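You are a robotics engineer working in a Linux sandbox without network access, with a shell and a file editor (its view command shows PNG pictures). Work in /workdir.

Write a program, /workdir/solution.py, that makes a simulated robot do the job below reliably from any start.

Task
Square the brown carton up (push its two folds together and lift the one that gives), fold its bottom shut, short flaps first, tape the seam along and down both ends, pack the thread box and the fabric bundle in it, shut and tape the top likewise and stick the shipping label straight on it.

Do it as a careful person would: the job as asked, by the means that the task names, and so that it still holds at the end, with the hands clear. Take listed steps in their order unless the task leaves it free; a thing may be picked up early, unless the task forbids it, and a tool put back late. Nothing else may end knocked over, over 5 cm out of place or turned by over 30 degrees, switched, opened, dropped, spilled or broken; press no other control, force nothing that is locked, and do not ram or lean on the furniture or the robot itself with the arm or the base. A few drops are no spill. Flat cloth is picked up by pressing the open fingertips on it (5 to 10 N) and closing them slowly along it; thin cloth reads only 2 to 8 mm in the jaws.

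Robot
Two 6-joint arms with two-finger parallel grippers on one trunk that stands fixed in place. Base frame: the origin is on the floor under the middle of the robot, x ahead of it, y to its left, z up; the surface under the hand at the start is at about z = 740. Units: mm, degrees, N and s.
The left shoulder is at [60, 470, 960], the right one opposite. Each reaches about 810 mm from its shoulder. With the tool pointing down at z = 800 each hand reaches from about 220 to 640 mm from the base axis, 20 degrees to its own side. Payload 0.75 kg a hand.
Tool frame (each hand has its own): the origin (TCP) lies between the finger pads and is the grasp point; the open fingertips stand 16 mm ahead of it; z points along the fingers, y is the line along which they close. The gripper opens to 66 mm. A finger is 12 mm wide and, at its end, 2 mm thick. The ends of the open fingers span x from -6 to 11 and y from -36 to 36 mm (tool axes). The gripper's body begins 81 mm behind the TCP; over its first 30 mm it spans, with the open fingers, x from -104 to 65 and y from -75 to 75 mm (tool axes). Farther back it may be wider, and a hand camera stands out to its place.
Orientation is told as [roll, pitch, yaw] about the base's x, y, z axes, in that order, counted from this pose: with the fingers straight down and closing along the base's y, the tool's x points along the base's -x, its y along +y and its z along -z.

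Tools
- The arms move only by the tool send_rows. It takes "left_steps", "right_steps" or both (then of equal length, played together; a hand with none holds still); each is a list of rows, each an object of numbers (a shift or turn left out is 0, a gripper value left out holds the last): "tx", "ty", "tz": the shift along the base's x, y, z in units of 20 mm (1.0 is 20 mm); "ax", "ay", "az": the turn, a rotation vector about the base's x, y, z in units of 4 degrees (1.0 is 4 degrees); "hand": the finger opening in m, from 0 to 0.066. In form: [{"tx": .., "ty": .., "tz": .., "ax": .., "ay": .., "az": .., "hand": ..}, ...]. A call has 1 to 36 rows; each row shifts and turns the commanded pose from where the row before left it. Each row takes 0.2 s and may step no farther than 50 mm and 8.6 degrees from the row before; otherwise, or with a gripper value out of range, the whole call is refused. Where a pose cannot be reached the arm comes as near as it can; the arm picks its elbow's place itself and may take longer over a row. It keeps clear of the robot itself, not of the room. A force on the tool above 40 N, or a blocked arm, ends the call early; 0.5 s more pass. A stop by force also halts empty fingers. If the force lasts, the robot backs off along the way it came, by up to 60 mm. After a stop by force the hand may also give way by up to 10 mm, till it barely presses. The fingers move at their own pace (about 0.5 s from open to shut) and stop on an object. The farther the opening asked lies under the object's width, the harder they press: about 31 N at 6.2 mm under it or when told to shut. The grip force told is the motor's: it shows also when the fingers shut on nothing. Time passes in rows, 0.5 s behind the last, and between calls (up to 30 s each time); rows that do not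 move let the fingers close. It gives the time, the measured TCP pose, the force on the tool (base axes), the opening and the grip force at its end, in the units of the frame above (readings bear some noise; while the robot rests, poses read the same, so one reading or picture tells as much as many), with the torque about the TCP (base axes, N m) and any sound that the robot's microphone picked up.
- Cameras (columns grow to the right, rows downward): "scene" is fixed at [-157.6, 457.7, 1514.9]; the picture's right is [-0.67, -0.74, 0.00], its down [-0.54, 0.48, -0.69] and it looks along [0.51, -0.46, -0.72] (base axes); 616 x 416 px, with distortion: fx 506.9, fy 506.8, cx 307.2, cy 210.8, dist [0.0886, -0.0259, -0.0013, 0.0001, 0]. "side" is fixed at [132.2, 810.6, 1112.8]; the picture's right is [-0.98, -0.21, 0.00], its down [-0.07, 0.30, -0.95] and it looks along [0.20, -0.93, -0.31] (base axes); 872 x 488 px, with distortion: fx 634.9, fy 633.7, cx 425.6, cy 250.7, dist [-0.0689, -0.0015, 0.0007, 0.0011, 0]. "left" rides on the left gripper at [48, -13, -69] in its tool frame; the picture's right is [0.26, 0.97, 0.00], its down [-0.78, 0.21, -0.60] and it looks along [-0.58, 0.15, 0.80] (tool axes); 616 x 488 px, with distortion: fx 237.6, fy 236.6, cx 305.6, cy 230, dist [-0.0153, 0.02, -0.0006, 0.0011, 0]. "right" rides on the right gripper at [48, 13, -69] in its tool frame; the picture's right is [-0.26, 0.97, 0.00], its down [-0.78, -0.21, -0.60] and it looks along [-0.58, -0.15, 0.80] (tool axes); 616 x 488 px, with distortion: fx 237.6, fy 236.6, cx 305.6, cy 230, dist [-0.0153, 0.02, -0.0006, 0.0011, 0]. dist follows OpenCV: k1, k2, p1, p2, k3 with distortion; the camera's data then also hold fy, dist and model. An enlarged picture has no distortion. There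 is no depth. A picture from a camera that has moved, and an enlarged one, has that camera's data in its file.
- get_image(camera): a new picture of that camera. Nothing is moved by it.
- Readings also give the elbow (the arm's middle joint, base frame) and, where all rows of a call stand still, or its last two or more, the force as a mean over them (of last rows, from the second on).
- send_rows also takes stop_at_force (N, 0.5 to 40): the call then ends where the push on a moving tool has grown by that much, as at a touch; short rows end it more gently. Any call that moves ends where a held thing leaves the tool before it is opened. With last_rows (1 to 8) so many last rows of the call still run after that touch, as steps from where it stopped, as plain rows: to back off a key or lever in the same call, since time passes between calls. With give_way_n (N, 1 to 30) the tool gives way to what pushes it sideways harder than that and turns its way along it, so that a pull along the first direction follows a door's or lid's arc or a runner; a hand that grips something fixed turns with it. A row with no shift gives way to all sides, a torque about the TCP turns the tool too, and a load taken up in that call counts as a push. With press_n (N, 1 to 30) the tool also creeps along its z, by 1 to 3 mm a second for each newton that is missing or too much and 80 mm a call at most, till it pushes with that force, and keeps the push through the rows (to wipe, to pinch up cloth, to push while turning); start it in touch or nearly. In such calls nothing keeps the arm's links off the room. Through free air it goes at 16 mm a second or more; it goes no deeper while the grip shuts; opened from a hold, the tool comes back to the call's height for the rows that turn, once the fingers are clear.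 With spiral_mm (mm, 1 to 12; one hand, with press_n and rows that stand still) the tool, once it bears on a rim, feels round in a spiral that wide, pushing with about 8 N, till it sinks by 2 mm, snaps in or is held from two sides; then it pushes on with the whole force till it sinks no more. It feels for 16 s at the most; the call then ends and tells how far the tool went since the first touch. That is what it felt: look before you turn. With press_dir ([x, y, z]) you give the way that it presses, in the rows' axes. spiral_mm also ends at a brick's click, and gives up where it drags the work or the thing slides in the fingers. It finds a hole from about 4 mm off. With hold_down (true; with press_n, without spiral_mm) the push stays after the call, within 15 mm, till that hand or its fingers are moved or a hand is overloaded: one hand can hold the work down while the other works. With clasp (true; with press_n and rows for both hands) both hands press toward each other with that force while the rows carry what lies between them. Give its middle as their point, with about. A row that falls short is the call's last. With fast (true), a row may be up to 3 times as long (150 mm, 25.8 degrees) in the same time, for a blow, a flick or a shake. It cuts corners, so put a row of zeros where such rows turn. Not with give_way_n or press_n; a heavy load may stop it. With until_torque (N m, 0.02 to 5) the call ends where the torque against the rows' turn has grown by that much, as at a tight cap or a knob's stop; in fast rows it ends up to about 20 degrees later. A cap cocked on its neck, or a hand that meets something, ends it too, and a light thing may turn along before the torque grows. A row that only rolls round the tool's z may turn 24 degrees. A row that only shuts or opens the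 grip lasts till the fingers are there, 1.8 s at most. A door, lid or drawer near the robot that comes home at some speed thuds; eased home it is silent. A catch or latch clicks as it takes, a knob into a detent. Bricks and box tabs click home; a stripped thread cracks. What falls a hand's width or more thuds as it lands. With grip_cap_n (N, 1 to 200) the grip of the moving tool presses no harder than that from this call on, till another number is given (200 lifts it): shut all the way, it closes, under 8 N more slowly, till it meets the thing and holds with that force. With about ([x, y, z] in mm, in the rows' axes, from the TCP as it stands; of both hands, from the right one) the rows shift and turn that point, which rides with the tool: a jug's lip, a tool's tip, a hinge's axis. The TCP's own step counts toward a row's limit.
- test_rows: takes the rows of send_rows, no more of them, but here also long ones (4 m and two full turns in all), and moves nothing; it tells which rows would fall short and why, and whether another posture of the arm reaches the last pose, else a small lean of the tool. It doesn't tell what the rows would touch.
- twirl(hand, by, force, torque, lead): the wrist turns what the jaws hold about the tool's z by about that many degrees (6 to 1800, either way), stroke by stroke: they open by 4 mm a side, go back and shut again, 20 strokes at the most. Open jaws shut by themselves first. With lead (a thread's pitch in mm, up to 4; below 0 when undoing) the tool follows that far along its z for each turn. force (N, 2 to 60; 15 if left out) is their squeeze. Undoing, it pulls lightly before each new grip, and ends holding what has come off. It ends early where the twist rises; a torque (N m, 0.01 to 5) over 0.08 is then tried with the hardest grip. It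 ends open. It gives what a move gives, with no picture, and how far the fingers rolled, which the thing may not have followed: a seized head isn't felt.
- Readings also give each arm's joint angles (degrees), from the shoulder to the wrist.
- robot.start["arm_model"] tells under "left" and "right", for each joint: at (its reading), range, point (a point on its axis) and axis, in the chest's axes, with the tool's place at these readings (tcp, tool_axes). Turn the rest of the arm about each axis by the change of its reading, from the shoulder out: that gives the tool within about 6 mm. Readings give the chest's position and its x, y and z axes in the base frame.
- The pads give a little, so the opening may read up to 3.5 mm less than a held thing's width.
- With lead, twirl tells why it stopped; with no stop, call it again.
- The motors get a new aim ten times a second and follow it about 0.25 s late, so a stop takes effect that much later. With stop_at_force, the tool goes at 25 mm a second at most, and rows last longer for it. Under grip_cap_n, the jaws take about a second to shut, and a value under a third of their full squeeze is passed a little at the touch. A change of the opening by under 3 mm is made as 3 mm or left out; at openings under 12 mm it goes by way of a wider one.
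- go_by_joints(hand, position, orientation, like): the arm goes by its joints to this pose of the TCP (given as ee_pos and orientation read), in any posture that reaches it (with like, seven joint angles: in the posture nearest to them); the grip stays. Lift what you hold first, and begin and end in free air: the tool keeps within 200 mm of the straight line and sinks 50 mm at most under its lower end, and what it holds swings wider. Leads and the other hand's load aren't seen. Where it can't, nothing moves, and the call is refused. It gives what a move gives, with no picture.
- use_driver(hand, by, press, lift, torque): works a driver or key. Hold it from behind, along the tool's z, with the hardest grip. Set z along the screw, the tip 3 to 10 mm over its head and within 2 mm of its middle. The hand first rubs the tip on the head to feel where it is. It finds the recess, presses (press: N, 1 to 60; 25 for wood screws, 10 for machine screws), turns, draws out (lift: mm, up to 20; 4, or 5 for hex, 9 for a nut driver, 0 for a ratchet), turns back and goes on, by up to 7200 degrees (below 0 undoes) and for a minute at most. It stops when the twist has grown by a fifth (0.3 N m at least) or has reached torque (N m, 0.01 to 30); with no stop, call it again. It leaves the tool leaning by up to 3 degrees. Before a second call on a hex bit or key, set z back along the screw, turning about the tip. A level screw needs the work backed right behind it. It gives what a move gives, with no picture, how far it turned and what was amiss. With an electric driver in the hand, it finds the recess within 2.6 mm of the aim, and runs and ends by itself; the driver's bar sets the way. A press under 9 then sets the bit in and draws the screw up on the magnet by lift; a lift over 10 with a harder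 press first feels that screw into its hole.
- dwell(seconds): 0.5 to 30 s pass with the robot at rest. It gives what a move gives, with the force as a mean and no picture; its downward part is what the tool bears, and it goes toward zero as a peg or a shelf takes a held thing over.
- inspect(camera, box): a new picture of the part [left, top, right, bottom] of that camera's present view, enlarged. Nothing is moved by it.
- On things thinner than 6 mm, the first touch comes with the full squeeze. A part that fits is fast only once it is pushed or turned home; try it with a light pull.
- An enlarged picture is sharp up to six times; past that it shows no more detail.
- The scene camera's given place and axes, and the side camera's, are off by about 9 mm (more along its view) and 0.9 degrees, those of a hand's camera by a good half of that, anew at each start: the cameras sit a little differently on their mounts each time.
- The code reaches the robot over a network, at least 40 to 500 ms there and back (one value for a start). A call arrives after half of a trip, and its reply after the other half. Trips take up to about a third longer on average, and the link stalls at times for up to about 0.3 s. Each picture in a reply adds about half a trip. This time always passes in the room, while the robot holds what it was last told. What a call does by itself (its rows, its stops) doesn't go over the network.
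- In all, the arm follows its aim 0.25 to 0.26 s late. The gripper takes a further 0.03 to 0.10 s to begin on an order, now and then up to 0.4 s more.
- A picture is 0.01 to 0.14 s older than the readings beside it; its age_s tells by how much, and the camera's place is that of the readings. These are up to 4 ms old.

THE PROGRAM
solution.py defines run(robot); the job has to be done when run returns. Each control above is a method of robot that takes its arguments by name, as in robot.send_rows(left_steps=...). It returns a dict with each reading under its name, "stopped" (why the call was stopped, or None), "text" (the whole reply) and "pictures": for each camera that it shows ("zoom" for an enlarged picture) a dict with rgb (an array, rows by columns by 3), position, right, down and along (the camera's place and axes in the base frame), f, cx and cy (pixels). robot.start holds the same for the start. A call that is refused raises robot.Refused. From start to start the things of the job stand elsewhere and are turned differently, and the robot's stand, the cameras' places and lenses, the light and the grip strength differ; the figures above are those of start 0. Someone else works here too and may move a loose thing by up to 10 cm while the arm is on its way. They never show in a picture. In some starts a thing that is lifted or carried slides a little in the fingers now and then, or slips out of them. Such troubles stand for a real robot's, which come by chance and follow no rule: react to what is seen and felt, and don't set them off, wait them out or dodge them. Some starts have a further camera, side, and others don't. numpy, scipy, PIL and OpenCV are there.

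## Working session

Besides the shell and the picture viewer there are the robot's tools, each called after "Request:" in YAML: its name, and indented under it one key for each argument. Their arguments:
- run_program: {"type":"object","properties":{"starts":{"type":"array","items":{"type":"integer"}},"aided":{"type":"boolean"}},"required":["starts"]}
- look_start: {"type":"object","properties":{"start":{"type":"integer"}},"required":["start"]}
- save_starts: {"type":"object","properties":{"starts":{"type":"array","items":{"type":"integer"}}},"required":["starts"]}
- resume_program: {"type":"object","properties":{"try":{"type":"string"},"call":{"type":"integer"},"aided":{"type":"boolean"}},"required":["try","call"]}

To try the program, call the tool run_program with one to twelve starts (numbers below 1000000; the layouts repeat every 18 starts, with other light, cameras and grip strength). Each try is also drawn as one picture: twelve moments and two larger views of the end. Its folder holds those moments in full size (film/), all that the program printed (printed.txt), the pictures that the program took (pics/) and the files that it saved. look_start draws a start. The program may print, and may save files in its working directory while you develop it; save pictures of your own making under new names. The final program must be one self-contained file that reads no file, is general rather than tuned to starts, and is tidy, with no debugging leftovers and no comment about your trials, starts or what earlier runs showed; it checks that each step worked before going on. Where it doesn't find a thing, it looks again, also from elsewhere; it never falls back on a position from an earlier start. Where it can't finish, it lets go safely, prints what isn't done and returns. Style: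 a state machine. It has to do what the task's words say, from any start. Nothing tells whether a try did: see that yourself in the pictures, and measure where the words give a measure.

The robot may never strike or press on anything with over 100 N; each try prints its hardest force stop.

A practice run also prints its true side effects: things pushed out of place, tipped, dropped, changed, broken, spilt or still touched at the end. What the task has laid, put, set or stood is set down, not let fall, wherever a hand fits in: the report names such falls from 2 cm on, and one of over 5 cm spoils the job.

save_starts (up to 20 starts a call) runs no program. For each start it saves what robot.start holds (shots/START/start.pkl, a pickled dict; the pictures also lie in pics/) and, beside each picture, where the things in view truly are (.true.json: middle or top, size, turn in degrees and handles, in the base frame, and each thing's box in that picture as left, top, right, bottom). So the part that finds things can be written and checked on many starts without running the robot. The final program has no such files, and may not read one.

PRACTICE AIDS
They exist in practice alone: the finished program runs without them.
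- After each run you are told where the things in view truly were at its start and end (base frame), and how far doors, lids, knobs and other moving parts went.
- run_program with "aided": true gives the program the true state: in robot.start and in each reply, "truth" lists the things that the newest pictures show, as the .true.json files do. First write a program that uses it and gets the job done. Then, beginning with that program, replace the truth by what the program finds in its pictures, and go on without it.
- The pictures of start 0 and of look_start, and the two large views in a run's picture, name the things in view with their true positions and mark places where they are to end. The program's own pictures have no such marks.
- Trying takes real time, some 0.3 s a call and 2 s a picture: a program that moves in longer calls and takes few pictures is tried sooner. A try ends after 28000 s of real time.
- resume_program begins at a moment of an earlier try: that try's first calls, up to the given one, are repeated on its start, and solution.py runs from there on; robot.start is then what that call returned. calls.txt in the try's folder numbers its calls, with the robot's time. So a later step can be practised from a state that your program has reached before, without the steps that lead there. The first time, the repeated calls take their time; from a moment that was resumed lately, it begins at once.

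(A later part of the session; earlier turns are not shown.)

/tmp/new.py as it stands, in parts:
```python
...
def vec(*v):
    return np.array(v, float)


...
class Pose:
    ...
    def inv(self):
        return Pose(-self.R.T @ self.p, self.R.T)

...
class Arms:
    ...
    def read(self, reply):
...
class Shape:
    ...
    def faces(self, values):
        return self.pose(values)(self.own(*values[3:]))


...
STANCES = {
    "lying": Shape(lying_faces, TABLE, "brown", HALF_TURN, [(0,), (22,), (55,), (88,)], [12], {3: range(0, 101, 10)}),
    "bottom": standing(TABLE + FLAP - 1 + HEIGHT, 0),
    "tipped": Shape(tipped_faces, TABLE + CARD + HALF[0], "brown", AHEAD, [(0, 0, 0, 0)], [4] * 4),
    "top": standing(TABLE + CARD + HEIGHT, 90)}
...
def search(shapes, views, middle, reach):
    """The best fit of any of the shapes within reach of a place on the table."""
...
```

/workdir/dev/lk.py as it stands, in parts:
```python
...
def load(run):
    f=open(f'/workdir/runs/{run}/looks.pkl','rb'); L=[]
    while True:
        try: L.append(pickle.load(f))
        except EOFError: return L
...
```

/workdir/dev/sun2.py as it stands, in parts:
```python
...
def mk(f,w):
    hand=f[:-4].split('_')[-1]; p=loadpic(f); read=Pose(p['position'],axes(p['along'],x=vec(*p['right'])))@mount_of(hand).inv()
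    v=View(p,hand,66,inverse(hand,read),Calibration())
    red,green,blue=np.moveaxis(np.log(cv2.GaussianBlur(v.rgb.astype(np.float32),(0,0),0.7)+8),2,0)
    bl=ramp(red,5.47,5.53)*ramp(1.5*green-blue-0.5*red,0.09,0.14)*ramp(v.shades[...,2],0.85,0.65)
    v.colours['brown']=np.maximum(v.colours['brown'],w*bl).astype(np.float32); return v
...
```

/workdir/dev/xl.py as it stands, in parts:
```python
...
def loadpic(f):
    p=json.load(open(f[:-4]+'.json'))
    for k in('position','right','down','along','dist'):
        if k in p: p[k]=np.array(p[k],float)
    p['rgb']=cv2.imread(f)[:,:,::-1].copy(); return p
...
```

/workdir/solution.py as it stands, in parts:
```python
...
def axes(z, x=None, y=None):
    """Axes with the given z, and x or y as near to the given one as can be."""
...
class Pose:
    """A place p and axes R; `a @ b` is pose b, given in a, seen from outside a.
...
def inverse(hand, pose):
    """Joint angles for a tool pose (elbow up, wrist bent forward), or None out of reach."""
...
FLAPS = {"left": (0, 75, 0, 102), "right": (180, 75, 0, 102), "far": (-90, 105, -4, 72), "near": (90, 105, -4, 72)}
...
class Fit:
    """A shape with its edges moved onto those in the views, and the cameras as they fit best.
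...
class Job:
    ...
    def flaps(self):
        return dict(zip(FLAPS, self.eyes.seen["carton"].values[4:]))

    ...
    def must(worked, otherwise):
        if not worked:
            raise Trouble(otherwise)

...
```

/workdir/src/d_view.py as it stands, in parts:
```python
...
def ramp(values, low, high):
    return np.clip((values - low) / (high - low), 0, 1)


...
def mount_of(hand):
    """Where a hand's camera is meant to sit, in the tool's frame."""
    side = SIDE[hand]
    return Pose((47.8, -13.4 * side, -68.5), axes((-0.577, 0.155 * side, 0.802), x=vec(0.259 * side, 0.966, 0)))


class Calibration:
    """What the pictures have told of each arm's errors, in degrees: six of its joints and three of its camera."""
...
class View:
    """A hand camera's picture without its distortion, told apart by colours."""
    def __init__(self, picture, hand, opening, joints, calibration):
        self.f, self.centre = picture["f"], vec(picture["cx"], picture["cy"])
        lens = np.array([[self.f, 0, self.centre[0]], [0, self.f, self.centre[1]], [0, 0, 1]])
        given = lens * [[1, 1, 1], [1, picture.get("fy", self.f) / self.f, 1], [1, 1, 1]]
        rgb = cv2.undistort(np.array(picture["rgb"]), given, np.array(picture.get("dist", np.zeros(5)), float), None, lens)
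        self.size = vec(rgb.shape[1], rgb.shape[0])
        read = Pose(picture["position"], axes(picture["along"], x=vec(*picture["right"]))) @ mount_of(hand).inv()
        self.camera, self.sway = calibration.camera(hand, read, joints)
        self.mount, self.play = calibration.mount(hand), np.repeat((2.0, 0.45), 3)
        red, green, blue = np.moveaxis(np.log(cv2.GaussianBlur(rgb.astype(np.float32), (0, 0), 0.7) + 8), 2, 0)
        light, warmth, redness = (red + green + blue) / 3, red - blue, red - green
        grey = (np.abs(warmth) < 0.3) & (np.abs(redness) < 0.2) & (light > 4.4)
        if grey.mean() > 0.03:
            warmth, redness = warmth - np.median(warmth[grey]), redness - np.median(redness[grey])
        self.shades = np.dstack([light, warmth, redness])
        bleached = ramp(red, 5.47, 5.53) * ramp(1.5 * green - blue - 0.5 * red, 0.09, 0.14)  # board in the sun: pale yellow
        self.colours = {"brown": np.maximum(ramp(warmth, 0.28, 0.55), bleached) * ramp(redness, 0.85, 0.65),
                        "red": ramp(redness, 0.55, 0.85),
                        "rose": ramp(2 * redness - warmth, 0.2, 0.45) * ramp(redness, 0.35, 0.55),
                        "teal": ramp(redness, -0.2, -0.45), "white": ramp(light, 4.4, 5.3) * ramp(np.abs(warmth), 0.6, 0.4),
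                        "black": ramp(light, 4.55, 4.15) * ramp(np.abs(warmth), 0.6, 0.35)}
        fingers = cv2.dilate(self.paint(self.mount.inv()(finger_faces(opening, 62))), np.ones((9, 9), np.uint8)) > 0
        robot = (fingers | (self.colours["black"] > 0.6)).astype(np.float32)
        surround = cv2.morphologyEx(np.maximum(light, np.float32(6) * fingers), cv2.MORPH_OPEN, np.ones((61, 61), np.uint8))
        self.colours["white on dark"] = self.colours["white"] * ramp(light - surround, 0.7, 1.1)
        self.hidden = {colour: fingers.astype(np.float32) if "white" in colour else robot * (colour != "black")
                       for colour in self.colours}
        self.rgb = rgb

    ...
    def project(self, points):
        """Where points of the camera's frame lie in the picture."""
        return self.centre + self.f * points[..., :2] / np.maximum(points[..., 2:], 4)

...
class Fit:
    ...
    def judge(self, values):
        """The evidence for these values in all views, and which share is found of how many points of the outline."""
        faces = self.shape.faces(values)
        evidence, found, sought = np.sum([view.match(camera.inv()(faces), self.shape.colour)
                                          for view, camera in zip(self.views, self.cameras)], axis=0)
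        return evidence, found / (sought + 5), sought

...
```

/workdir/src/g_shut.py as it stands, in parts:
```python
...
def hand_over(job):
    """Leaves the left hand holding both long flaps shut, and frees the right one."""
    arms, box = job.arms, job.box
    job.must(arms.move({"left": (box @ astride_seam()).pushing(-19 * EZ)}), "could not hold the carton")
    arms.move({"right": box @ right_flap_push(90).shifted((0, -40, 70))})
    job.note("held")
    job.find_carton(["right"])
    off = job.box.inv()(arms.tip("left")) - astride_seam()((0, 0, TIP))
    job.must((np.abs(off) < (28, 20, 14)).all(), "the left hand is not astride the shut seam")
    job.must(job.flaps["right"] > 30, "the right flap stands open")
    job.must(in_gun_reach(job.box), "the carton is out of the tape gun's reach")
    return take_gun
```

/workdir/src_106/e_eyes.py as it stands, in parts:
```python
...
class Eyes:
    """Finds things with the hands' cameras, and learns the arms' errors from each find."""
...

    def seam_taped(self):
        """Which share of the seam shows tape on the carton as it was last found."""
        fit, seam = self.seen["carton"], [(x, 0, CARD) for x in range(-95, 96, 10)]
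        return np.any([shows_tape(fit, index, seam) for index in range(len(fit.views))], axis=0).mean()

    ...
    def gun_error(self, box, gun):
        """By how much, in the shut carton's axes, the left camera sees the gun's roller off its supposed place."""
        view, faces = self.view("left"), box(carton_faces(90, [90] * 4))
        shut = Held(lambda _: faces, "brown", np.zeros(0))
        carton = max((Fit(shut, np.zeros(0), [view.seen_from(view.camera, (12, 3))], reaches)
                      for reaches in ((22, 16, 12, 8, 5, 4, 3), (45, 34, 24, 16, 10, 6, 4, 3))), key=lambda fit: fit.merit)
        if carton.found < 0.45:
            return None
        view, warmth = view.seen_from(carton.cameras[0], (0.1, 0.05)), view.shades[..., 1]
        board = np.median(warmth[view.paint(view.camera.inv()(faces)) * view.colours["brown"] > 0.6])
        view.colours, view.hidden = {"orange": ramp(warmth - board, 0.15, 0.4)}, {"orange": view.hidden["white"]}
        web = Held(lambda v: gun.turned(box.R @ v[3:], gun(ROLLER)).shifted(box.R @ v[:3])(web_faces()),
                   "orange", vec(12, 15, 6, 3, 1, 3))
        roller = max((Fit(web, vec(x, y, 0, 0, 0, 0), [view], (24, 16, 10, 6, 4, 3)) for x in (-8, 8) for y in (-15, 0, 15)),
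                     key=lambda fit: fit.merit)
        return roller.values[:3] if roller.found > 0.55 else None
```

```bash
cd /workdir && python3 - <<'EOF' > /tmp/specs.txt
import glob,json,os
for d in sorted(glob.glob('/workdir/runs/10[0-6]_start*')+glob.glob('/workdir/runs/09[3-9]_start*')):
    if d.endswith('266'): continue
    P=[(int(os.path.basename(f)[:3]),os.path.basename(f)[4],json.load(open(f))['position']) for f in sorted(glob.glob(d+'/pics/*.json')) if not os.path.basename(f).startswith('000')]
    k=0
    tipped=[n for n,h,p in P if h=='l' and p[2]<865 and n>200]
    for a,b,c in zip(P,P[1:],P[2:]):
        if b[1]=='r' and abs(b[2][0]-218)<14 and abs(b[2][2]-1180)<12 and b[0]-a[0]>8 and c[1]=='r' and c[2][1]<-300 and c[2][2]<1100 and a[1]=='l' and a[2][2]>950:
            print('%s:%s:%d'%(os.path.basename(d),'top' if tipped and b[0]>tipped[0] else 'bottom',b[0]))
EOF
wc -l /tmp/specs.txt; time WS='(0.7,)' timeout 400 python3 dev/sun2.py $(cat /tmp/specs.txt) > /tmp/ho.txt; cat /tmp/ho.txt | cut -c1-90
```

```text
98 /tmp/specs.txt
093_start204:bottom:168  | 0.7 [446 -43 -19  91  45  92  46  86] 0.87 171
093_start204:top:396  | 0.7 [442 -22 -17  88  40  87  38  90] 0.90 145
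093_start205:bottom:161  | 0.7 [410 -51 -13  92  90  91  45  90] 0.93 205
093_start205:top:375  | 0.7 [450 -40 -17  88  89  87  86  92] 0.94 144
093_start206:bottom:193  | 0.7 [401 -73 -20  93  88  93  43  91] 0.89 189
093_start206:top:450  | 0.7 [417 -60 -16  89  88  87  37  -5] 0.93 138
093_start208:bottom:169  | 0.7 [400 -61 -19  92  86  89  90  90] 0.92 207
093_start207:top:436  | 0.7 [385 -40 -16  89  88  86  86  90] 0.89 133
093_start208:top:399  | 0.7 [421 -37 -14  89  91  87  37  90] 0.91 141
093_start209:bottom:172  | 0.7 [415 -83 -22  93  90  92  44  90] 0.88 168
093_start209:top:385  | 0.7 [423 -59 -20  89  37  87  36  90] 0.91 126
097_start210:top:398  | 0.7 [447 -28 -19  89  89  88  86  90] 0.88 129
097_start211:bottom:172  | 0.7 [412 -68 -22  93  87  93  43  90] 0.92 198
097_start211:top:404  | 0.7 [436 -46 -22  89  88  88  37   9] 0.95 138
097_start212:bottom:268  | 0.7 [401 -70 -20  92  89  90  43  90] 0.91 202
097_start212:top:488  | 0.7 [433 -62 -15  89  89  88  40  90] 0.93 145
097_start214:bottom:162  | 0.7 [379 -60 -22  91  63  87  85  20] 0.91 197
097_start213:top:428  | 0.7 [408 -44 -20  90  88  87  35  90] 0.94 149
097_start214:top:377  | 0.7 [422 -48 -18  89  88  87  37  11] 0.95 148
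097_start215:bottom:163  | 0.7 [425 -75 -18  92  41  92  46  91] 0.88 190
097_start215:top:385  | 0.7 [442 -68 -16  89  90  90  40 -12] 0.95 151
098_start200:top:387  | 0.7 [399 -48 -23  89  87  86  84  90] 0.94 130
098_start201:top:386  | 0.7 [433 -36 -20  89  87  87  37  12] 0.90 125
098_start201:bottom:163  | 0.7 [395 -64 -24  91  91  92  41  90] 0.77 162
098_start216:bottom:164  | 0.7 [392 -67 -23  91  90  90  41  90] 0.84 195
098_start216:top:383  | 0.7 [417 -43 -19  88  38  86  36  90] 0.83 128
098_start217:bottom:163  | 0.7 [379 -45 -18  91  43  87  82  19] 0.78 174
098_start217:top:387  | 0.7 [420 -22 -16  89  91 -20  36  14] 0.92 140
098_start218:top:402  | 0.7 [425 -57 -23  89  39  88  36  89] 0.94 129
098_start218:bottom:171  | 0.7 [396 -81 -21  93  88  92  90  90] 0.90 176
098_start219:bottom:171  | 0.7 [393 -65 -24  92  91  89  40  90] 0.92 203
100_start220:top:380  | 0.7 [431 -56 -18  89  37  86  86   7] 0.94 132
098_start219:top:402  | 0.7 [429 -46 -23  89  89  88  36   0] 0.94 145
100_start221:bottom:170  | 0.7 [389 -60 -20  91  42  88  41  89] 0.73 164
100_start221:top:408  | 0.7 [412 -40 -21  88  89  87  35   7] 0.94 155
100_start223:bottom:172  | 0.7 [420 -61 -15  91  90  91  46  93] 0.93 188
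100_start223:top:406  | 0.7 [445 -35 -16  88  39  87  39  92] 0.93 138
100_start236:bottom:162  | 0.7 [388 -80 -23  93  90  89  81  15] 0.90 194
100_start237:bottom:167  | 0.7 [409 -78 -23  92  91  93  43   7] 0.90 207
100_start236:top:401  | 0.7 [408 -55 -22  89  91  87  35  90] 0.94 144
100_start237:top:390  | 0.7 [426 -53 -24  89  87  87  36  11] 0.94 153
100_start255:bottom:168  | 0.7 [407 -72 -23  92  87  90  43  90] 0.73 144
102_start222:bottom:173  | 0.7 [409 -48 -17  92  43  91  44  87] 0.91 178
102_start222:top:411  | 0.7 [428 -21 -17  89  88  87  90   0] 0.94 126
102_start224:bottom:187  | 0.7 [392 -63 -20  93  87  94  42  90] 0.91 209
102_start224:top:413  | 0.7 [414 -45 -19  89  91  87  36  11] 0.95 150
102_start225:bottom:161  | 0.7 [368 -61 -17  89  92  89  38  21] 0.87 210
102_start225:top:378  | 0.7 [391 -22 -18  90  87  88  84   0] 0.88 137
102_start226:bottom:169  | 0.7 [400 -69 -20  92  90  90  91  90] 0.92 196
102_start226:top:400  | 0.7 [421 -51 -19  89  89  87  36  14] 0.93 144
102_start227:bottom:168  | 0.7 [393 -73 -23  91  90  88  90  90] 0.84 184
102_start227:top:389  | 0.7 [450 -66 -19  89  89  87  86  87] 0.85 117
102_start228:top:385  | 0.7 [415 -44 -19  89  38  87  36  90] 0.87 176
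102_start228:bottom:168  | 0.7 [386 -59 -20  91  43  89  40  89] 0.83 230
103_start229:bottom:262  | 0.7 [406 -82 -26  94  86  92  42  90] 0.89 206
103_start229:top:483  | 0.7 [432 -60 -25  89  38  87  36  90] 0.95 163
103_start230:top:426  | 0.7 [422 -52 -17  89  37  87  37  12] 0.94 135
103_start230:bottom:200  | 0.7 [395 -70 -16  92  89  91  90  90] 0.90 203
103_start232:bottom:171  | 0.7 [403 -70 -19  92  90  90  43  90] 0.86 192
103_start232:top:386  | 0.7 [423 -47 -16  89  89  88  37  90] 0.95 151
103_start233:bottom:163  | 0.7 [410 -62 -19  91  43  90  43  87] 0.83 197
103_start233:top:378  | 0.7 [455 -46 -15  89  91 -17  40  85] 0.93 151
103_start234:bottom:180  | 0.7 [403 -60 -24  92  87  92  42  90] 0.85 163
103_start234:top:421  | 0.7 [412 -47 -22  88  90  87  35   6] 0.93 142
104_start235:bottom:163  | 0.7 [394 -64 -17  93  90  92  43  88] 0.91 210
104_start235:top:377  | 0.7 [422 -31 -12  89  89  88  38   6] 0.94 141
104_start238:top:407  | 0.7 [425 -72 -24  89  37  86  36  90] 0.94 131
104_start246:top:456  | 0.7 [424 -30 -21  88  40  87  35  90] 0.82 119
104_start246:bottom:239  | 0.7 [399 -59 -21  90  91  89  90  90] 0.83 170
104_start247:bottom:164  | 0.7 [405 -66 -24  93  86  92  42  89] 0.90 189
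104_start248:bottom:201  | 0.7 [403 -71 -20  92  90  91  90  90] 0.88 204
104_start247:top:375  | 0.7 [435 -46 -23  89  88  88  36  11] 0.95 133
104_start248:top:427  | 0.7 [431 -61 -19  90  37  87  83  91] 0.95 150
104_start249:top:404  | 0.7 [397 -49 -18  89  88  86  34  90] 0.94 143
104_start249:bottom:176  | 0.7 [382 -67 -21  93  90  91  40  90] 0.89 200
105_start248:bottom:206  | 0.7 [399 -75 -19  93  88  91  43  90] 0.90 211
105_start248:top:430  | 0.7 [442 -66 -19  90  36  87  82  83] 0.95 148
106_start239:bottom:162  | 0.7 [416 -45 -20  93  89  92  92  90] 0.87 176
106_start240:bottom:170  | 0.7 [436 -46 -17  91  90  90  91  90] 0.88 186
106_start239:top:393  | 0.7 [432 -14 -21  88  42  87  36  88] 0.94 145
106_start240:top:385  | 0.7 [446 -31 -17  87  39  86  39  90] 0.94 154
106_start241:bottom:172  | 0.7 [411 -64 -16  92  90  91  92  90] 0.93 209
106_start241:top:391  | 0.7 [433 -39 -18  88  90  87  37  92] 0.95 160
106_start242:bottom:175  | 0.7 [380 -71 -19  93  89  91  41  90] 0.90 218
106_start242:top:414  | 0.7 [415 -47 -19  89  38  86  36  91] 0.95 152
106_start243:bottom:164  | 0.7 [367 -63 -20  91  89  88  37  90] 0.74 162
106_start243:top:385  | 0.7 [384 -42 -15  89  89  88  84   0] 0.89 138
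106_start244:bottom:164  | 0.7 [391 -63 -19  92  87  93  42  90] 0.89 197
106_start244:top:391  | 0.7 [431 -45 -19  89  89  87  37  90] 0.89 124
106_start245:top:384  | 0.7 [422 -57 -21  89  87  86  90  90] 0.88 136
106_start250:bottom:174  | 0.7 [376 -65 -23  91  90  87  82  18] 0.91 197
106_start250:top:404  | 0.7 [417 -43 -16  89  91  87  37  12] 0.94 130
106_start251:bottom:174  | 0.7 [403 -72 -20  93  87  93  42  90] 0.88 218
106_start251:top:396  | 0.7 [431 -52 -17  89  90  86  38  -1] 0.95 162
106_start252:bottom:171  | 0.7 [391 -72 -20  91  90  89  41  91] 0.86 208
106_start252:top:397  | 0.7 [414 -47 -20  89  37  87  35  90] 0.90 147
106_start254:bottom:163  | 0.7 [395 -86 -25  93  91  93  41  90] 0.90 197
106_start254:top:385  | 0.7 [408 -54 -23  89  39  85  87  90] 0.93 137
real	1m57.736s
user	3m48.263s
sys	0m1.570s
```

```bash
cd /workdir && python3 dev/ends.py '106_start2[345]*'; sed -n 1,200p src/z_run.py
```

```text
# ---------------------------------------------------------------- the state machine

def look_at_carton(job):
    """Sees how far the job has got."""
    stance = job.find_carton()
    if stance == "lying":
        return next_when_lying(job)
    if stance == "tipped":
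        return stand_on_bottom
    job.end = stance
    return next_when_standing(job)


def start_over(job):
    """Opens the fingers, draws the hands back along them and lifts them clear."""
    arms = job.arms
    for hand in HANDS:
        arms.carry(hand, 0)
    arms.move({h: Pose(arms.at[h].p, arms.at[h].R) for h in HANDS}, rows=4,
              grips={h: arms.opening[h] + 30 for h in HANDS}, grip_cap_n=200)
    for _ in range(2):
        if arms.shift({h: (-45 * arms.at[h].R[:, 2] + 30 * EZ) * (arms.tip(h)[2] < TABLE + 280) for h in HANDS}, step=12):
            break
    arms.settle(HANDS)
    return look_at_carton


# The state that follows a trouble in a state, if not start_over: what a hand holds is first set down.
AFTER_TROUBLE = {**dict.fromkeys((take_gun, fetch_gun, leave_seam, return_gun), lift_gun),
                 **dict.fromkeys((line_up_gun, tape_far_half, tape_near_half), leave_seam),
                 pack: put_back, carry_label: lift_label, start_over: look_at_carton}
# How often a state is tried for an end of the carton, if not 7 times.
PATIENCE = {look_at_carton: 60, start_over: 30, snap_open: 12, place_flat: 12, place_carton: 12, pack: 12, put_back: 30}


class Job:
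    """What the states share."""

    def __init__(self, robot):
        self.robot, self.arms = robot, Arms(robot)
        self.eyes = Eyes(robot, self.arms)
        self.stances, self.end, self.retries = ("lying",), "bottom", 0
        self.setbacks = 0  # troubles since the carton was last carried to the work place
        self.splayed, self.sealed, self.packed = set(), set(), set()
        self.strip_sounded_right, self.taken = {}, {}
        self.opening_place = self.gun_home = self.roller = self.pinch = self.label = self.lost = None
        self.gun_hold, self.wiped = gun_hold(), False

    @property
    def box(self):
        return self.eyes.pose("carton")

    @property
    def wall(self):
        return max(self.eyes.seen["carton"].values[3], 0)

    @property
    def flaps(self):
        return dict(zip(FLAPS, self.eyes.seen["carton"].values[4:]))

    @staticmethod
    def must(worked, otherwise):
        if not worked:
            raise Trouble(otherwise)

    def find_carton(self, hands=HANDS):
        """Looks for the carton with these hands' cameras, and tells its stance."""
        possible = ("bottom", "tipped", "top") if "bottom" in self.sealed else ("lying", "bottom")
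        self.stances = (self.eyes.carton(self.stances, possible, hands),)
        return self.stances[0]

    def undone(self):
        steps = {"the bottom is not shut and taped": "bottom" in self.sealed,
                 **{"the %s is not packed" % name: name in self.packed for name in GOODS},
                 "the top is not shut and taped": "top" in self.sealed,
                 "the tape gun is not back in its place": not self.gun_home,
                 "the label is not stuck on": self.label and self.wiped,
                 "the label is not straight": not self.label or abs(wrap(self.label.yaw - self.box.yaw, 180)) < 10}
        return [step for step, done in steps.items() if not done]

    def approach(self, name, places, grips=None):
        """Takes the open hands to their places() near a thing, and looks at it again from there. Gives its pose.

        A thing that can't be seen from there is looked for anew, and trusted if that finds it where it was.
        """
        for _ in range(3):
            before, hands = self.eyes.pose(name), list(places())
            self.arms.travel(places(), dict.fromkeys(hands, WIDE))
            if not self.eyes.again(name, hands):
                lost, self.lost = self.lost, before
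                self.must(lost and lost.gap(before)[0] < 12, "the %s is no longer where it was" % name)
            if max(before.gap(self.eyes.pose(name)) / vec(18, 6)) < 1:
                self.must(self.arms.move(places(), rows=3, grips=grips), "met something near the " + name)
                self.arms.settle(hands)
                self.note("approached")
                return self.eyes.pose(name)
        raise Trouble("the %s does not keep still" % name)


def run(robot):
    job, state, visits, troubles, given_up = Job(robot), look_at_carton, Counter(), 0, False
    while state and not (given_up and state is look_at_carton):
        job.retries = visits[state, job.end]
        visits[state, job.end] += 1
        job.note(state)
        try:
            if job.retries >= PATIENCE.get(state, 7):
                given_up = True
                raise Trouble("tried too often")
            state = state(job)
        except (Trouble, robot.Refused, ValueError) as trouble:
            print("%s: %s" % (state.__name__, trouble))
            job.note("trouble")
            state, troubles, job.setbacks = AFTER_TROUBLE.get(state, start_over), troubles + 1, job.setbacks + 1
            given_up = given_up or troubles > 20
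    print("Not done: " + "; ".join(job.undone()) if job.undone() else "Done.")
```

View /tmp/a.png

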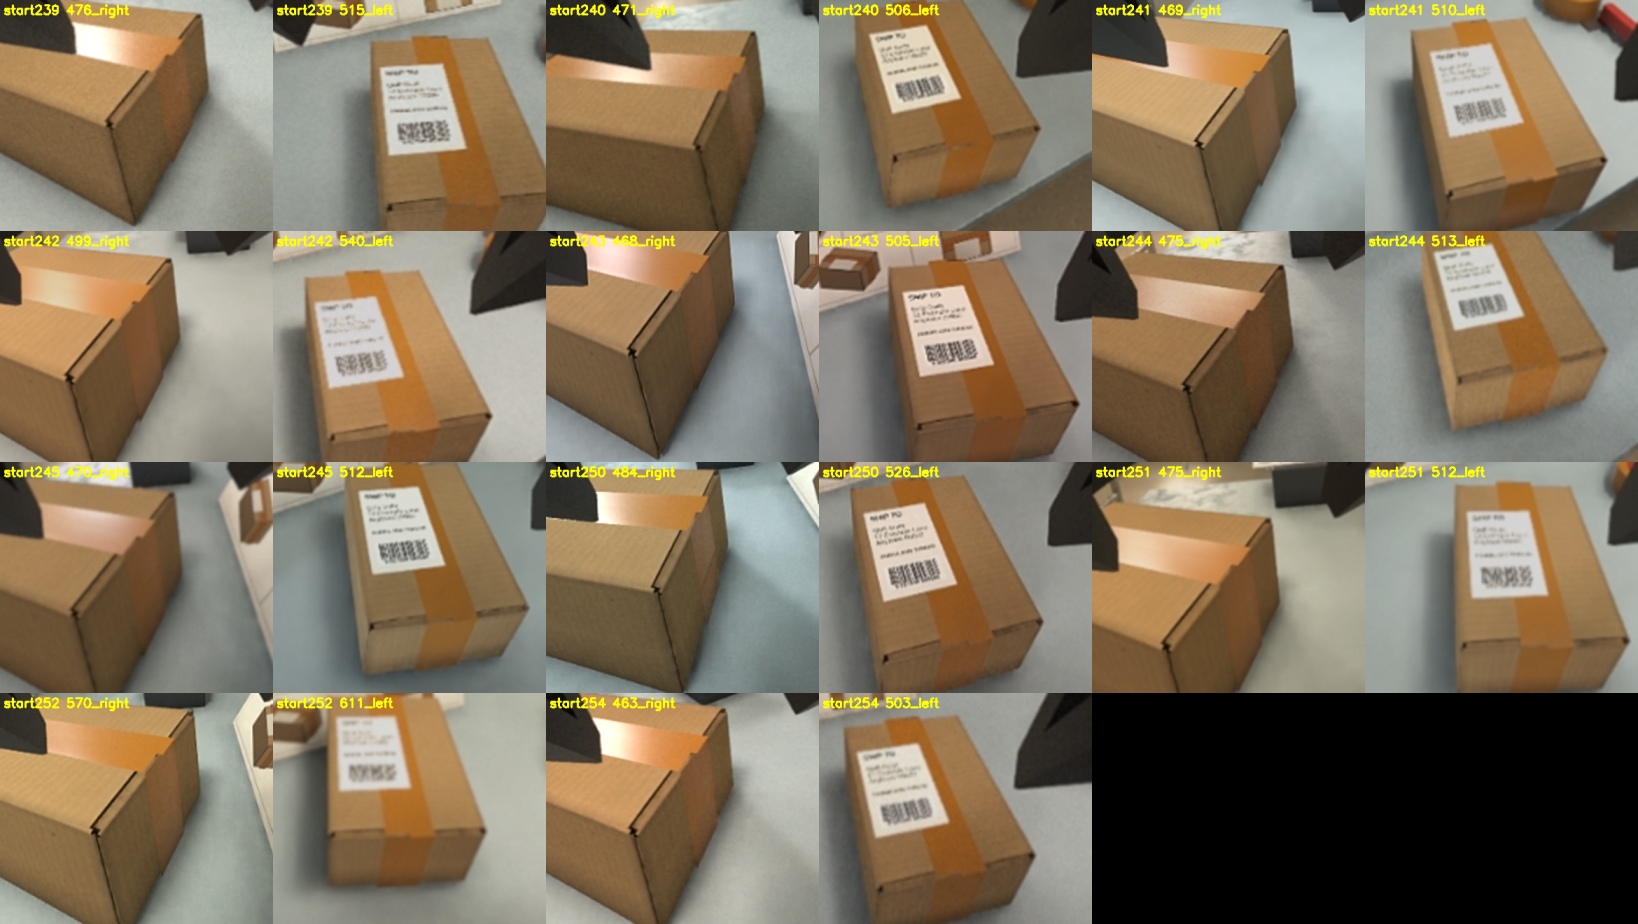

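```bash
cd /workdir && cat > /tmp/m.py <<'EOF'
import sys; sys.argv=['x']; __name__='x'
exec(open('/workdir/dev/sun2.py').read())
ims=[]
for spec in ('098_start217:top:387','103_start233:top:378','106_start266:bottom:180','106_start266:bottom:213'):
    r,st,n=spec.split(':')
    for w in (0,0.7):
        v=mk(glob.glob('/workdir/runs/%s/pics/%03d_*.png'%(r,int(n)))[0],w)
        fit=search([STANCES[st]],[v],vec(405,-45,900),140)
        shut=fit.values.copy(); shut[5]=88
        print(spec,w,fit.values.round(),np.round(fit.judge(fit.values),2),np.round(fit.judge(shut),2))
    im=v.rgb.copy(); m=np.dstack([v.colours['brown']*255]*3).astype(np.uint8)
    for f in v.project(fit.cameras[0].inv()(fit.shape.faces(fit.values))):
        cv2.polylines(m,[f.round().astype(np.int32)],True,(0,90,255),1)
    ims.append(np.vstack([im[:290,90:470],m[:290,90:470]]))
cv2.imwrite('/tmp/a.png',np.hstack(ims)[:,:,::-1])
EOF
python3 /tmp/m.py
```

```text
098_start217:top:387 0 [420. -22. -16.  89.  91. -20.  36.  14.] [152.1   0.9  74. ] [153.8   0.9  79. ]
098_start217:top:387 0.7 [420. -22. -16.  89.  91. -20.  36.  14.] [152.1   0.9  74. ] [153.8   0.9  79. ]
103_start233:top:378 0 [455. -46. -15.  89.  91. -17.  40.  85.] [163.9   0.9  75. ] [164.8   0.9  76. ]
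103_start233:top:378 0.7 [455. -46. -15.  89.  91. -17.  40.  85.] [163.9   0.9  75. ] [164.8   0.9  76. ]
106_start266:bottom:180 0 [373. -60. -19.  88.  90.  91.  86.  25.] [258.5   0.8 134. ] [261.8   0.8 136. ]
106_start266:bottom:180 0.7 [375. -61. -17.  87.  90. -35.  87.  92.] [272.4   0.9 125. ] [262.1   0.8 115. ]
106_start266:bottom:213 0 [377. -51. -19.  87.  53.  86.  88.  86.] [273.4   0.8 194. ] [279.9   0.8 198. ]
106_start266:bottom:213 0.7 [383. -55. -18.  88.  43.  85.  85.  87.] [326.7   0.9 192. ] [329.2   0.9 201. ]
```

View /tmp/a.png

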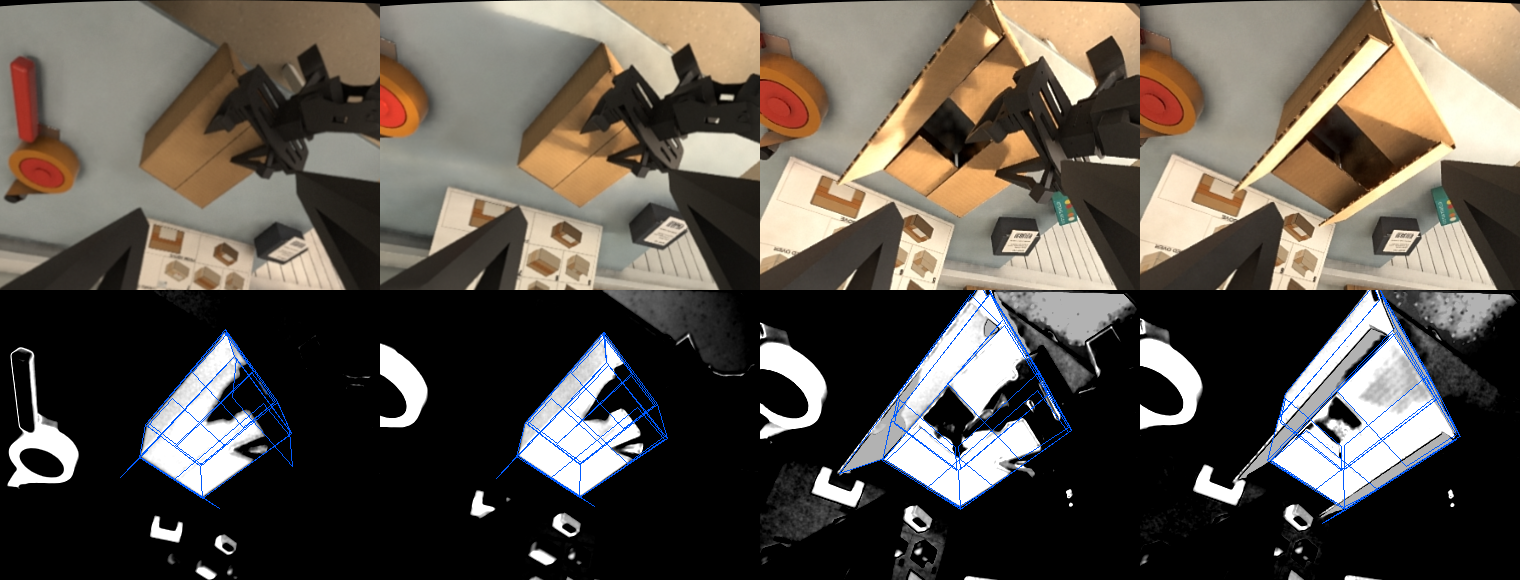

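```bash
cd /workdir && grep -n '"brown"' src/*.py | cut -c1-150; grep -n "^FLAPS" src/*.py; python3 - <<'EOF'
import sys; sys.path.insert(0,'/workdir/dev'); from sub import sub
sub('d_view.py','''        bleached = ramp(red, 5.47, 5.53) * ramp(1.5 * green - blue - 0.5 * red, 0.09, 0.14)  # board in the sun: pale yellow
        self.colours = {"brown": np.maximum(ramp(warmth, 0.28, 0.55), bleached) * ramp(redness, 0.85, 0.65),
''','''        pale = ramp(red, 5.47, 5.53) * ramp(1.5 * green - blue - 0.5 * red, 0.09, 0.14)  # sunlit board, or cream paper
        self.colours = {"brown": np.maximum(ramp(warmth, 0.28, 0.55), 0.68 * pale) * ramp(redness, 0.85, 0.65),
''')
sub('e_eyes.py','''view.colours["brown"] > 0.6])''','''view.colours["brown"] > 0.7])''')
sub('e_eyes.py','''    def seam_taped(self):''','''    def shows_open(self, name):
        """Whether a flap of the carton as it was last found is open, and would fit clearly worse if taken as shut."""
        fit, index = self.seen["carton"], 4 + list(FLAPS).index(name)
        shut = np.r_[fit.values[:index], 88, fit.values[index + 1:]]
        return fit.values[index] < 30 and fit.judge(fit.values)[0] > fit.judge(shut)[0] + 5

    def seam_taped(self):''')
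sub('g_shut.py','''job.must(job.flaps["right"] > 30, "the right flap stands open")''','''job.must(not job.eyes.shows_open("right"), "the right flap stands open")''')
EOF
python3 dev/build.py && python3 dev/lint.py solution.py; diff good_106.py solution.py; cat > /tmp/t.py <<'EOF'
import sys,glob; sys.path.insert(0,'/workdir/dev'); from xl import loadpic
exec(open('/workdir/solution.py').read())
for spec in ('098_start217:top:387','103_start233:top:378','106_start266:bottom:180','106_start254:top:385'):
    r,st,n=spec.split(':'); f=glob.glob('/workdir/runs/%s/pics/%03d_*.png'%(r,int(n)))[0]
    p=loadpic(f); read=Pose(p['position'],axes(p['along'],x=vec(*p['right'])))@mount_of('right').inv()
    v=View(p,'right',66,inverse('right',read),Calibration())
    e=Eyes(None,None); e.seen['carton']=search([STANCES[st]],[v],vec(405,-45,900),140)
    print(spec,v.colours['brown'].dtype,e.seen['carton'].values.round(),e.shows_open('right'))
EOF
python3 /tmp/t.py
```

```text
src/c_things.py:117:    return Shape(lambda wall, *flaps: carton_faces(wall, flaps, lower), height, "brown", HALF_TURN, usual,
src/c_things.py:122:    "lying": Shape(lying_faces, TABLE, "brown", HALF_TURN, [(0,), (22,), (55,), (88,)], [12], {3: range(0, 101, 10)}),
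src/c_things.py:124:    "tipped": Shape(tipped_faces, TABLE + CARD + HALF[0], "brown", AHEAD, [(0, 0, 0, 0)], [4] * 4),
src/d_view.py:69:        self.colours = {"brown": np.maximum(ramp(warmth, 0.28, 0.55), bleached) * ramp(redness, 0.85, 0.65),
src/e_eyes.py:188:        shut = Held(lambda _: faces, "brown", np.zeros(0))
src/e_eyes.py:194:        board = np.median(warmth[view.paint(view.camera.inv()(faces)) * view.colours["brown"] > 0.6])
src/c_things.py:9:FLAPS = {"left": (0, 75, 0, 102), "right": (180, 75, 0, 102), "far": (-90, 105, -4, 72), "near": (90, 105, -4, 72)}
2118 lines; longest 125
never read: ['_', '__call__', '__init__', '__matmul__', 'run', 'score']
candidates unused {'score'}
undefined: ['trouble']
long: []
668c668,670
<         self.colours = {"brown": ramp(warmth, 0.28, 0.55) * ramp(redness, 0.85, 0.65), "red": ramp(redness, 0.55, 0.85),
---
>         pale = ramp(red, 5.47, 5.53) * ramp(1.5 * green - blue - 0.5 * red, 0.09, 0.14)  # sunlit board, or cream paper
>         self.colours = {"brown": np.maximum(ramp(warmth, 0.28, 0.55), 0.68 * pale) * ramp(redness, 0.85, 0.65),
>                         "red": ramp(redness, 0.55, 0.85),
1016a1019,1024
>     def shows_open(self, name):
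>         """Whether a flap of the carton as it was last found is open, and would fit clearly worse if taken as shut."""
>         fit, index = self.seen["carton"], 4 + list(FLAPS).index(name)
>         shut = np.r_[fit.values[:index], 88, fit.values[index + 1:]]
>         return fit.values[index] < 30 and fit.judge(fit.values)[0] > fit.judge(shut)[0] + 5
> 
1059c1067
<         board = np.median(warmth[view.paint(view.camera.inv()(faces)) * view.colours["brown"] > 0.6])
---
>         board = np.median(warmth[view.paint(view.camera.inv()(faces)) * view.colours["brown"] > 0.7])
1402a1411
>     job.must(not job.eyes.shows_open("right"), "the right flap stands open")
098_start217:top:387 float32 [420. -22. -16.  89.  91. -20.  36.  14.] False
103_start233:top:378 float32 [455. -46. -15.  89.  91. -17.  40.  85.] False
106_start266:bottom:180 float32 [374. -61. -19.  88.  92.  91.  86.  24.] False
106_start254:top:385 float32 [408. -54. -23.  89.  39.  85.  87.  90.] False
```

```bash
cd /workdir && cat > /tmp/t.py <<'EOF'
import sys,glob,os; os.environ['OMP_NUM_THREADS']='1'; os.environ['OPENBLAS_NUM_THREADS']='1'; sys.path.insert(0,'/workdir/dev'); from xl import loadpic
exec(open('/workdir/solution.py').read()); cv2.setNumThreads(1)
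from multiprocessing import Pool
def one(spec):
    r,st,n=spec.split(':'); f=glob.glob('/workdir/runs/%s/pics/%03d_*.png'%(r,int(n)))[0]
    p=loadpic(f); read=Pose(p['position'],axes(p['along'],x=vec(*p['right'])))@mount_of('right').inv()
    v=View(p,'right',66,inverse('right',read),Calibration())
    fit=search([STANCES[st]],[v],vec(405,-45,900),140)
    fs=[Fit(fit.shape,np.r_[fit.values[:5],a,fit.values[6:]],fit.views,(12,8,5,4,3),fit) for a in (88,15,-5,-25,-40)]
    ev=[f.merit for f in fs]
    print(spec,round(fit.values[5]),np.round(ev),'margin %.1f'%(max(ev[1:])-ev[0]),flush=True)
Pool(2).map(one,['106_start266:bottom:180','098_start217:top:387','103_start233:top:378']+open('/tmp/specs.txt').read().split()[::3],1)
EOF
python3 /tmp/t.py
```

```text
098_start217:top:387 -20 [139. 109. 115. 141. 106.] margin 1.2
106_start266:bottom:180 91 [222. 180. 161. 199. 191.] margin -23.3
103_start233:top:378 -17 [151. 120. 126. 148. 115.] margin -2.7
093_start204:bottom:168 92 [146. 128. 116. 104.  84.] margin -18.3
093_start205:top:375 87 [142. 115. 119. 143. 117.] margin 1.0
093_start207:top:436 86 [130. 111. 117. 130. 107.] margin 0.4
093_start209:bottom:172 92 [166. 140. 118.  90.  73.] margin -25.9
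097_start211:bottom:172 93 [194. 159. 141. 117.  85.] margin -34.6
097_start212:top:488 88 [145. 113. 146. 114.  72.] margin 0.4
097_start214:top:377 87 [147. 121. 127. 126. 116.] margin -20.5
098_start200:top:387 86 [130. 105. 111. 132. 108.] margin 2.4
098_start216:bottom:164 90 [191. 176. 133. 100.  75.] margin -15.7
098_start217:top:387 -20 [139. 109. 115. 141. 106.] margin 1.2
098_start219:bottom:171 89 [200. 176. 139. 107.  78.] margin -24.1
100_start221:bottom:170 88 [163. 147. 129. 101.  68.] margin -15.5
100_start223:top:406 87 [136. 108. 114. 137. 111.] margin 0.8
100_start237:bottom:167 93 [206. 172. 135. 105.  91.] margin -33.9
102_start222:bottom:173 91 [172. 155. 133. 113.  88.] margin -17.2
102_start224:top:413 87 [148. 124. 130. 135. 116.] margin -12.7
102_start226:bottom:169 90 [189. 150. 129.  96.  72.] margin -39.1
102_start227:top:389 87 [117.  97. 100. 113.  53.] margin -3.7
103_start229:bottom:262 92 [207. 172. 147. 125. 101.] margin -35.2
103_start230:top:426 87 [136. 109. 115.  99. 101.] margin -21.0
103_start233:bottom:163 90 [186. 173. 149. 119.  84.] margin -12.6
103_start234:top:421 87 [143. 111. 117. 136. 107.] margin -7.1
104_start238:top:407 86 [130. 102. 110. 108.  59.] margin -20.5
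104_start247:bottom:164 92 [185. 165. 136. 117.  89.] margin -19.7
104_start248:top:427 87 [150. 111. 139. 100.  58.] margin -11.0
106_start239:top:393 87 [143. 115. 121. 139. 123.] margin -3.6
105_start248:bottom:206 91 [209. 160. 132. 112.  85.] margin -48.9
106_start241:bottom:172 91 [209. 186. 140. 130. 108.] margin -22.6
106_start242:top:414 86 [153. 122. 129. 124. 108.] margin -23.7
106_start244:bottom:164 93 [190. 155. 132. 114.  87.] margin -34.7
106_start250:bottom:174 87 [194. 151. 125. 108.  44.] margin -43.7
106_start251:top:396 86 [161. 130. 140. 147. 124.] margin -13.9
106_start254:bottom:163 93 [193. 164. 136. 102.  81.] margin -29.0
```

```bash
cd /workdir && rm -rf src_107 && cp -r src src_107 && cp solution.py cand_107.py
```

```text
(no output)
```

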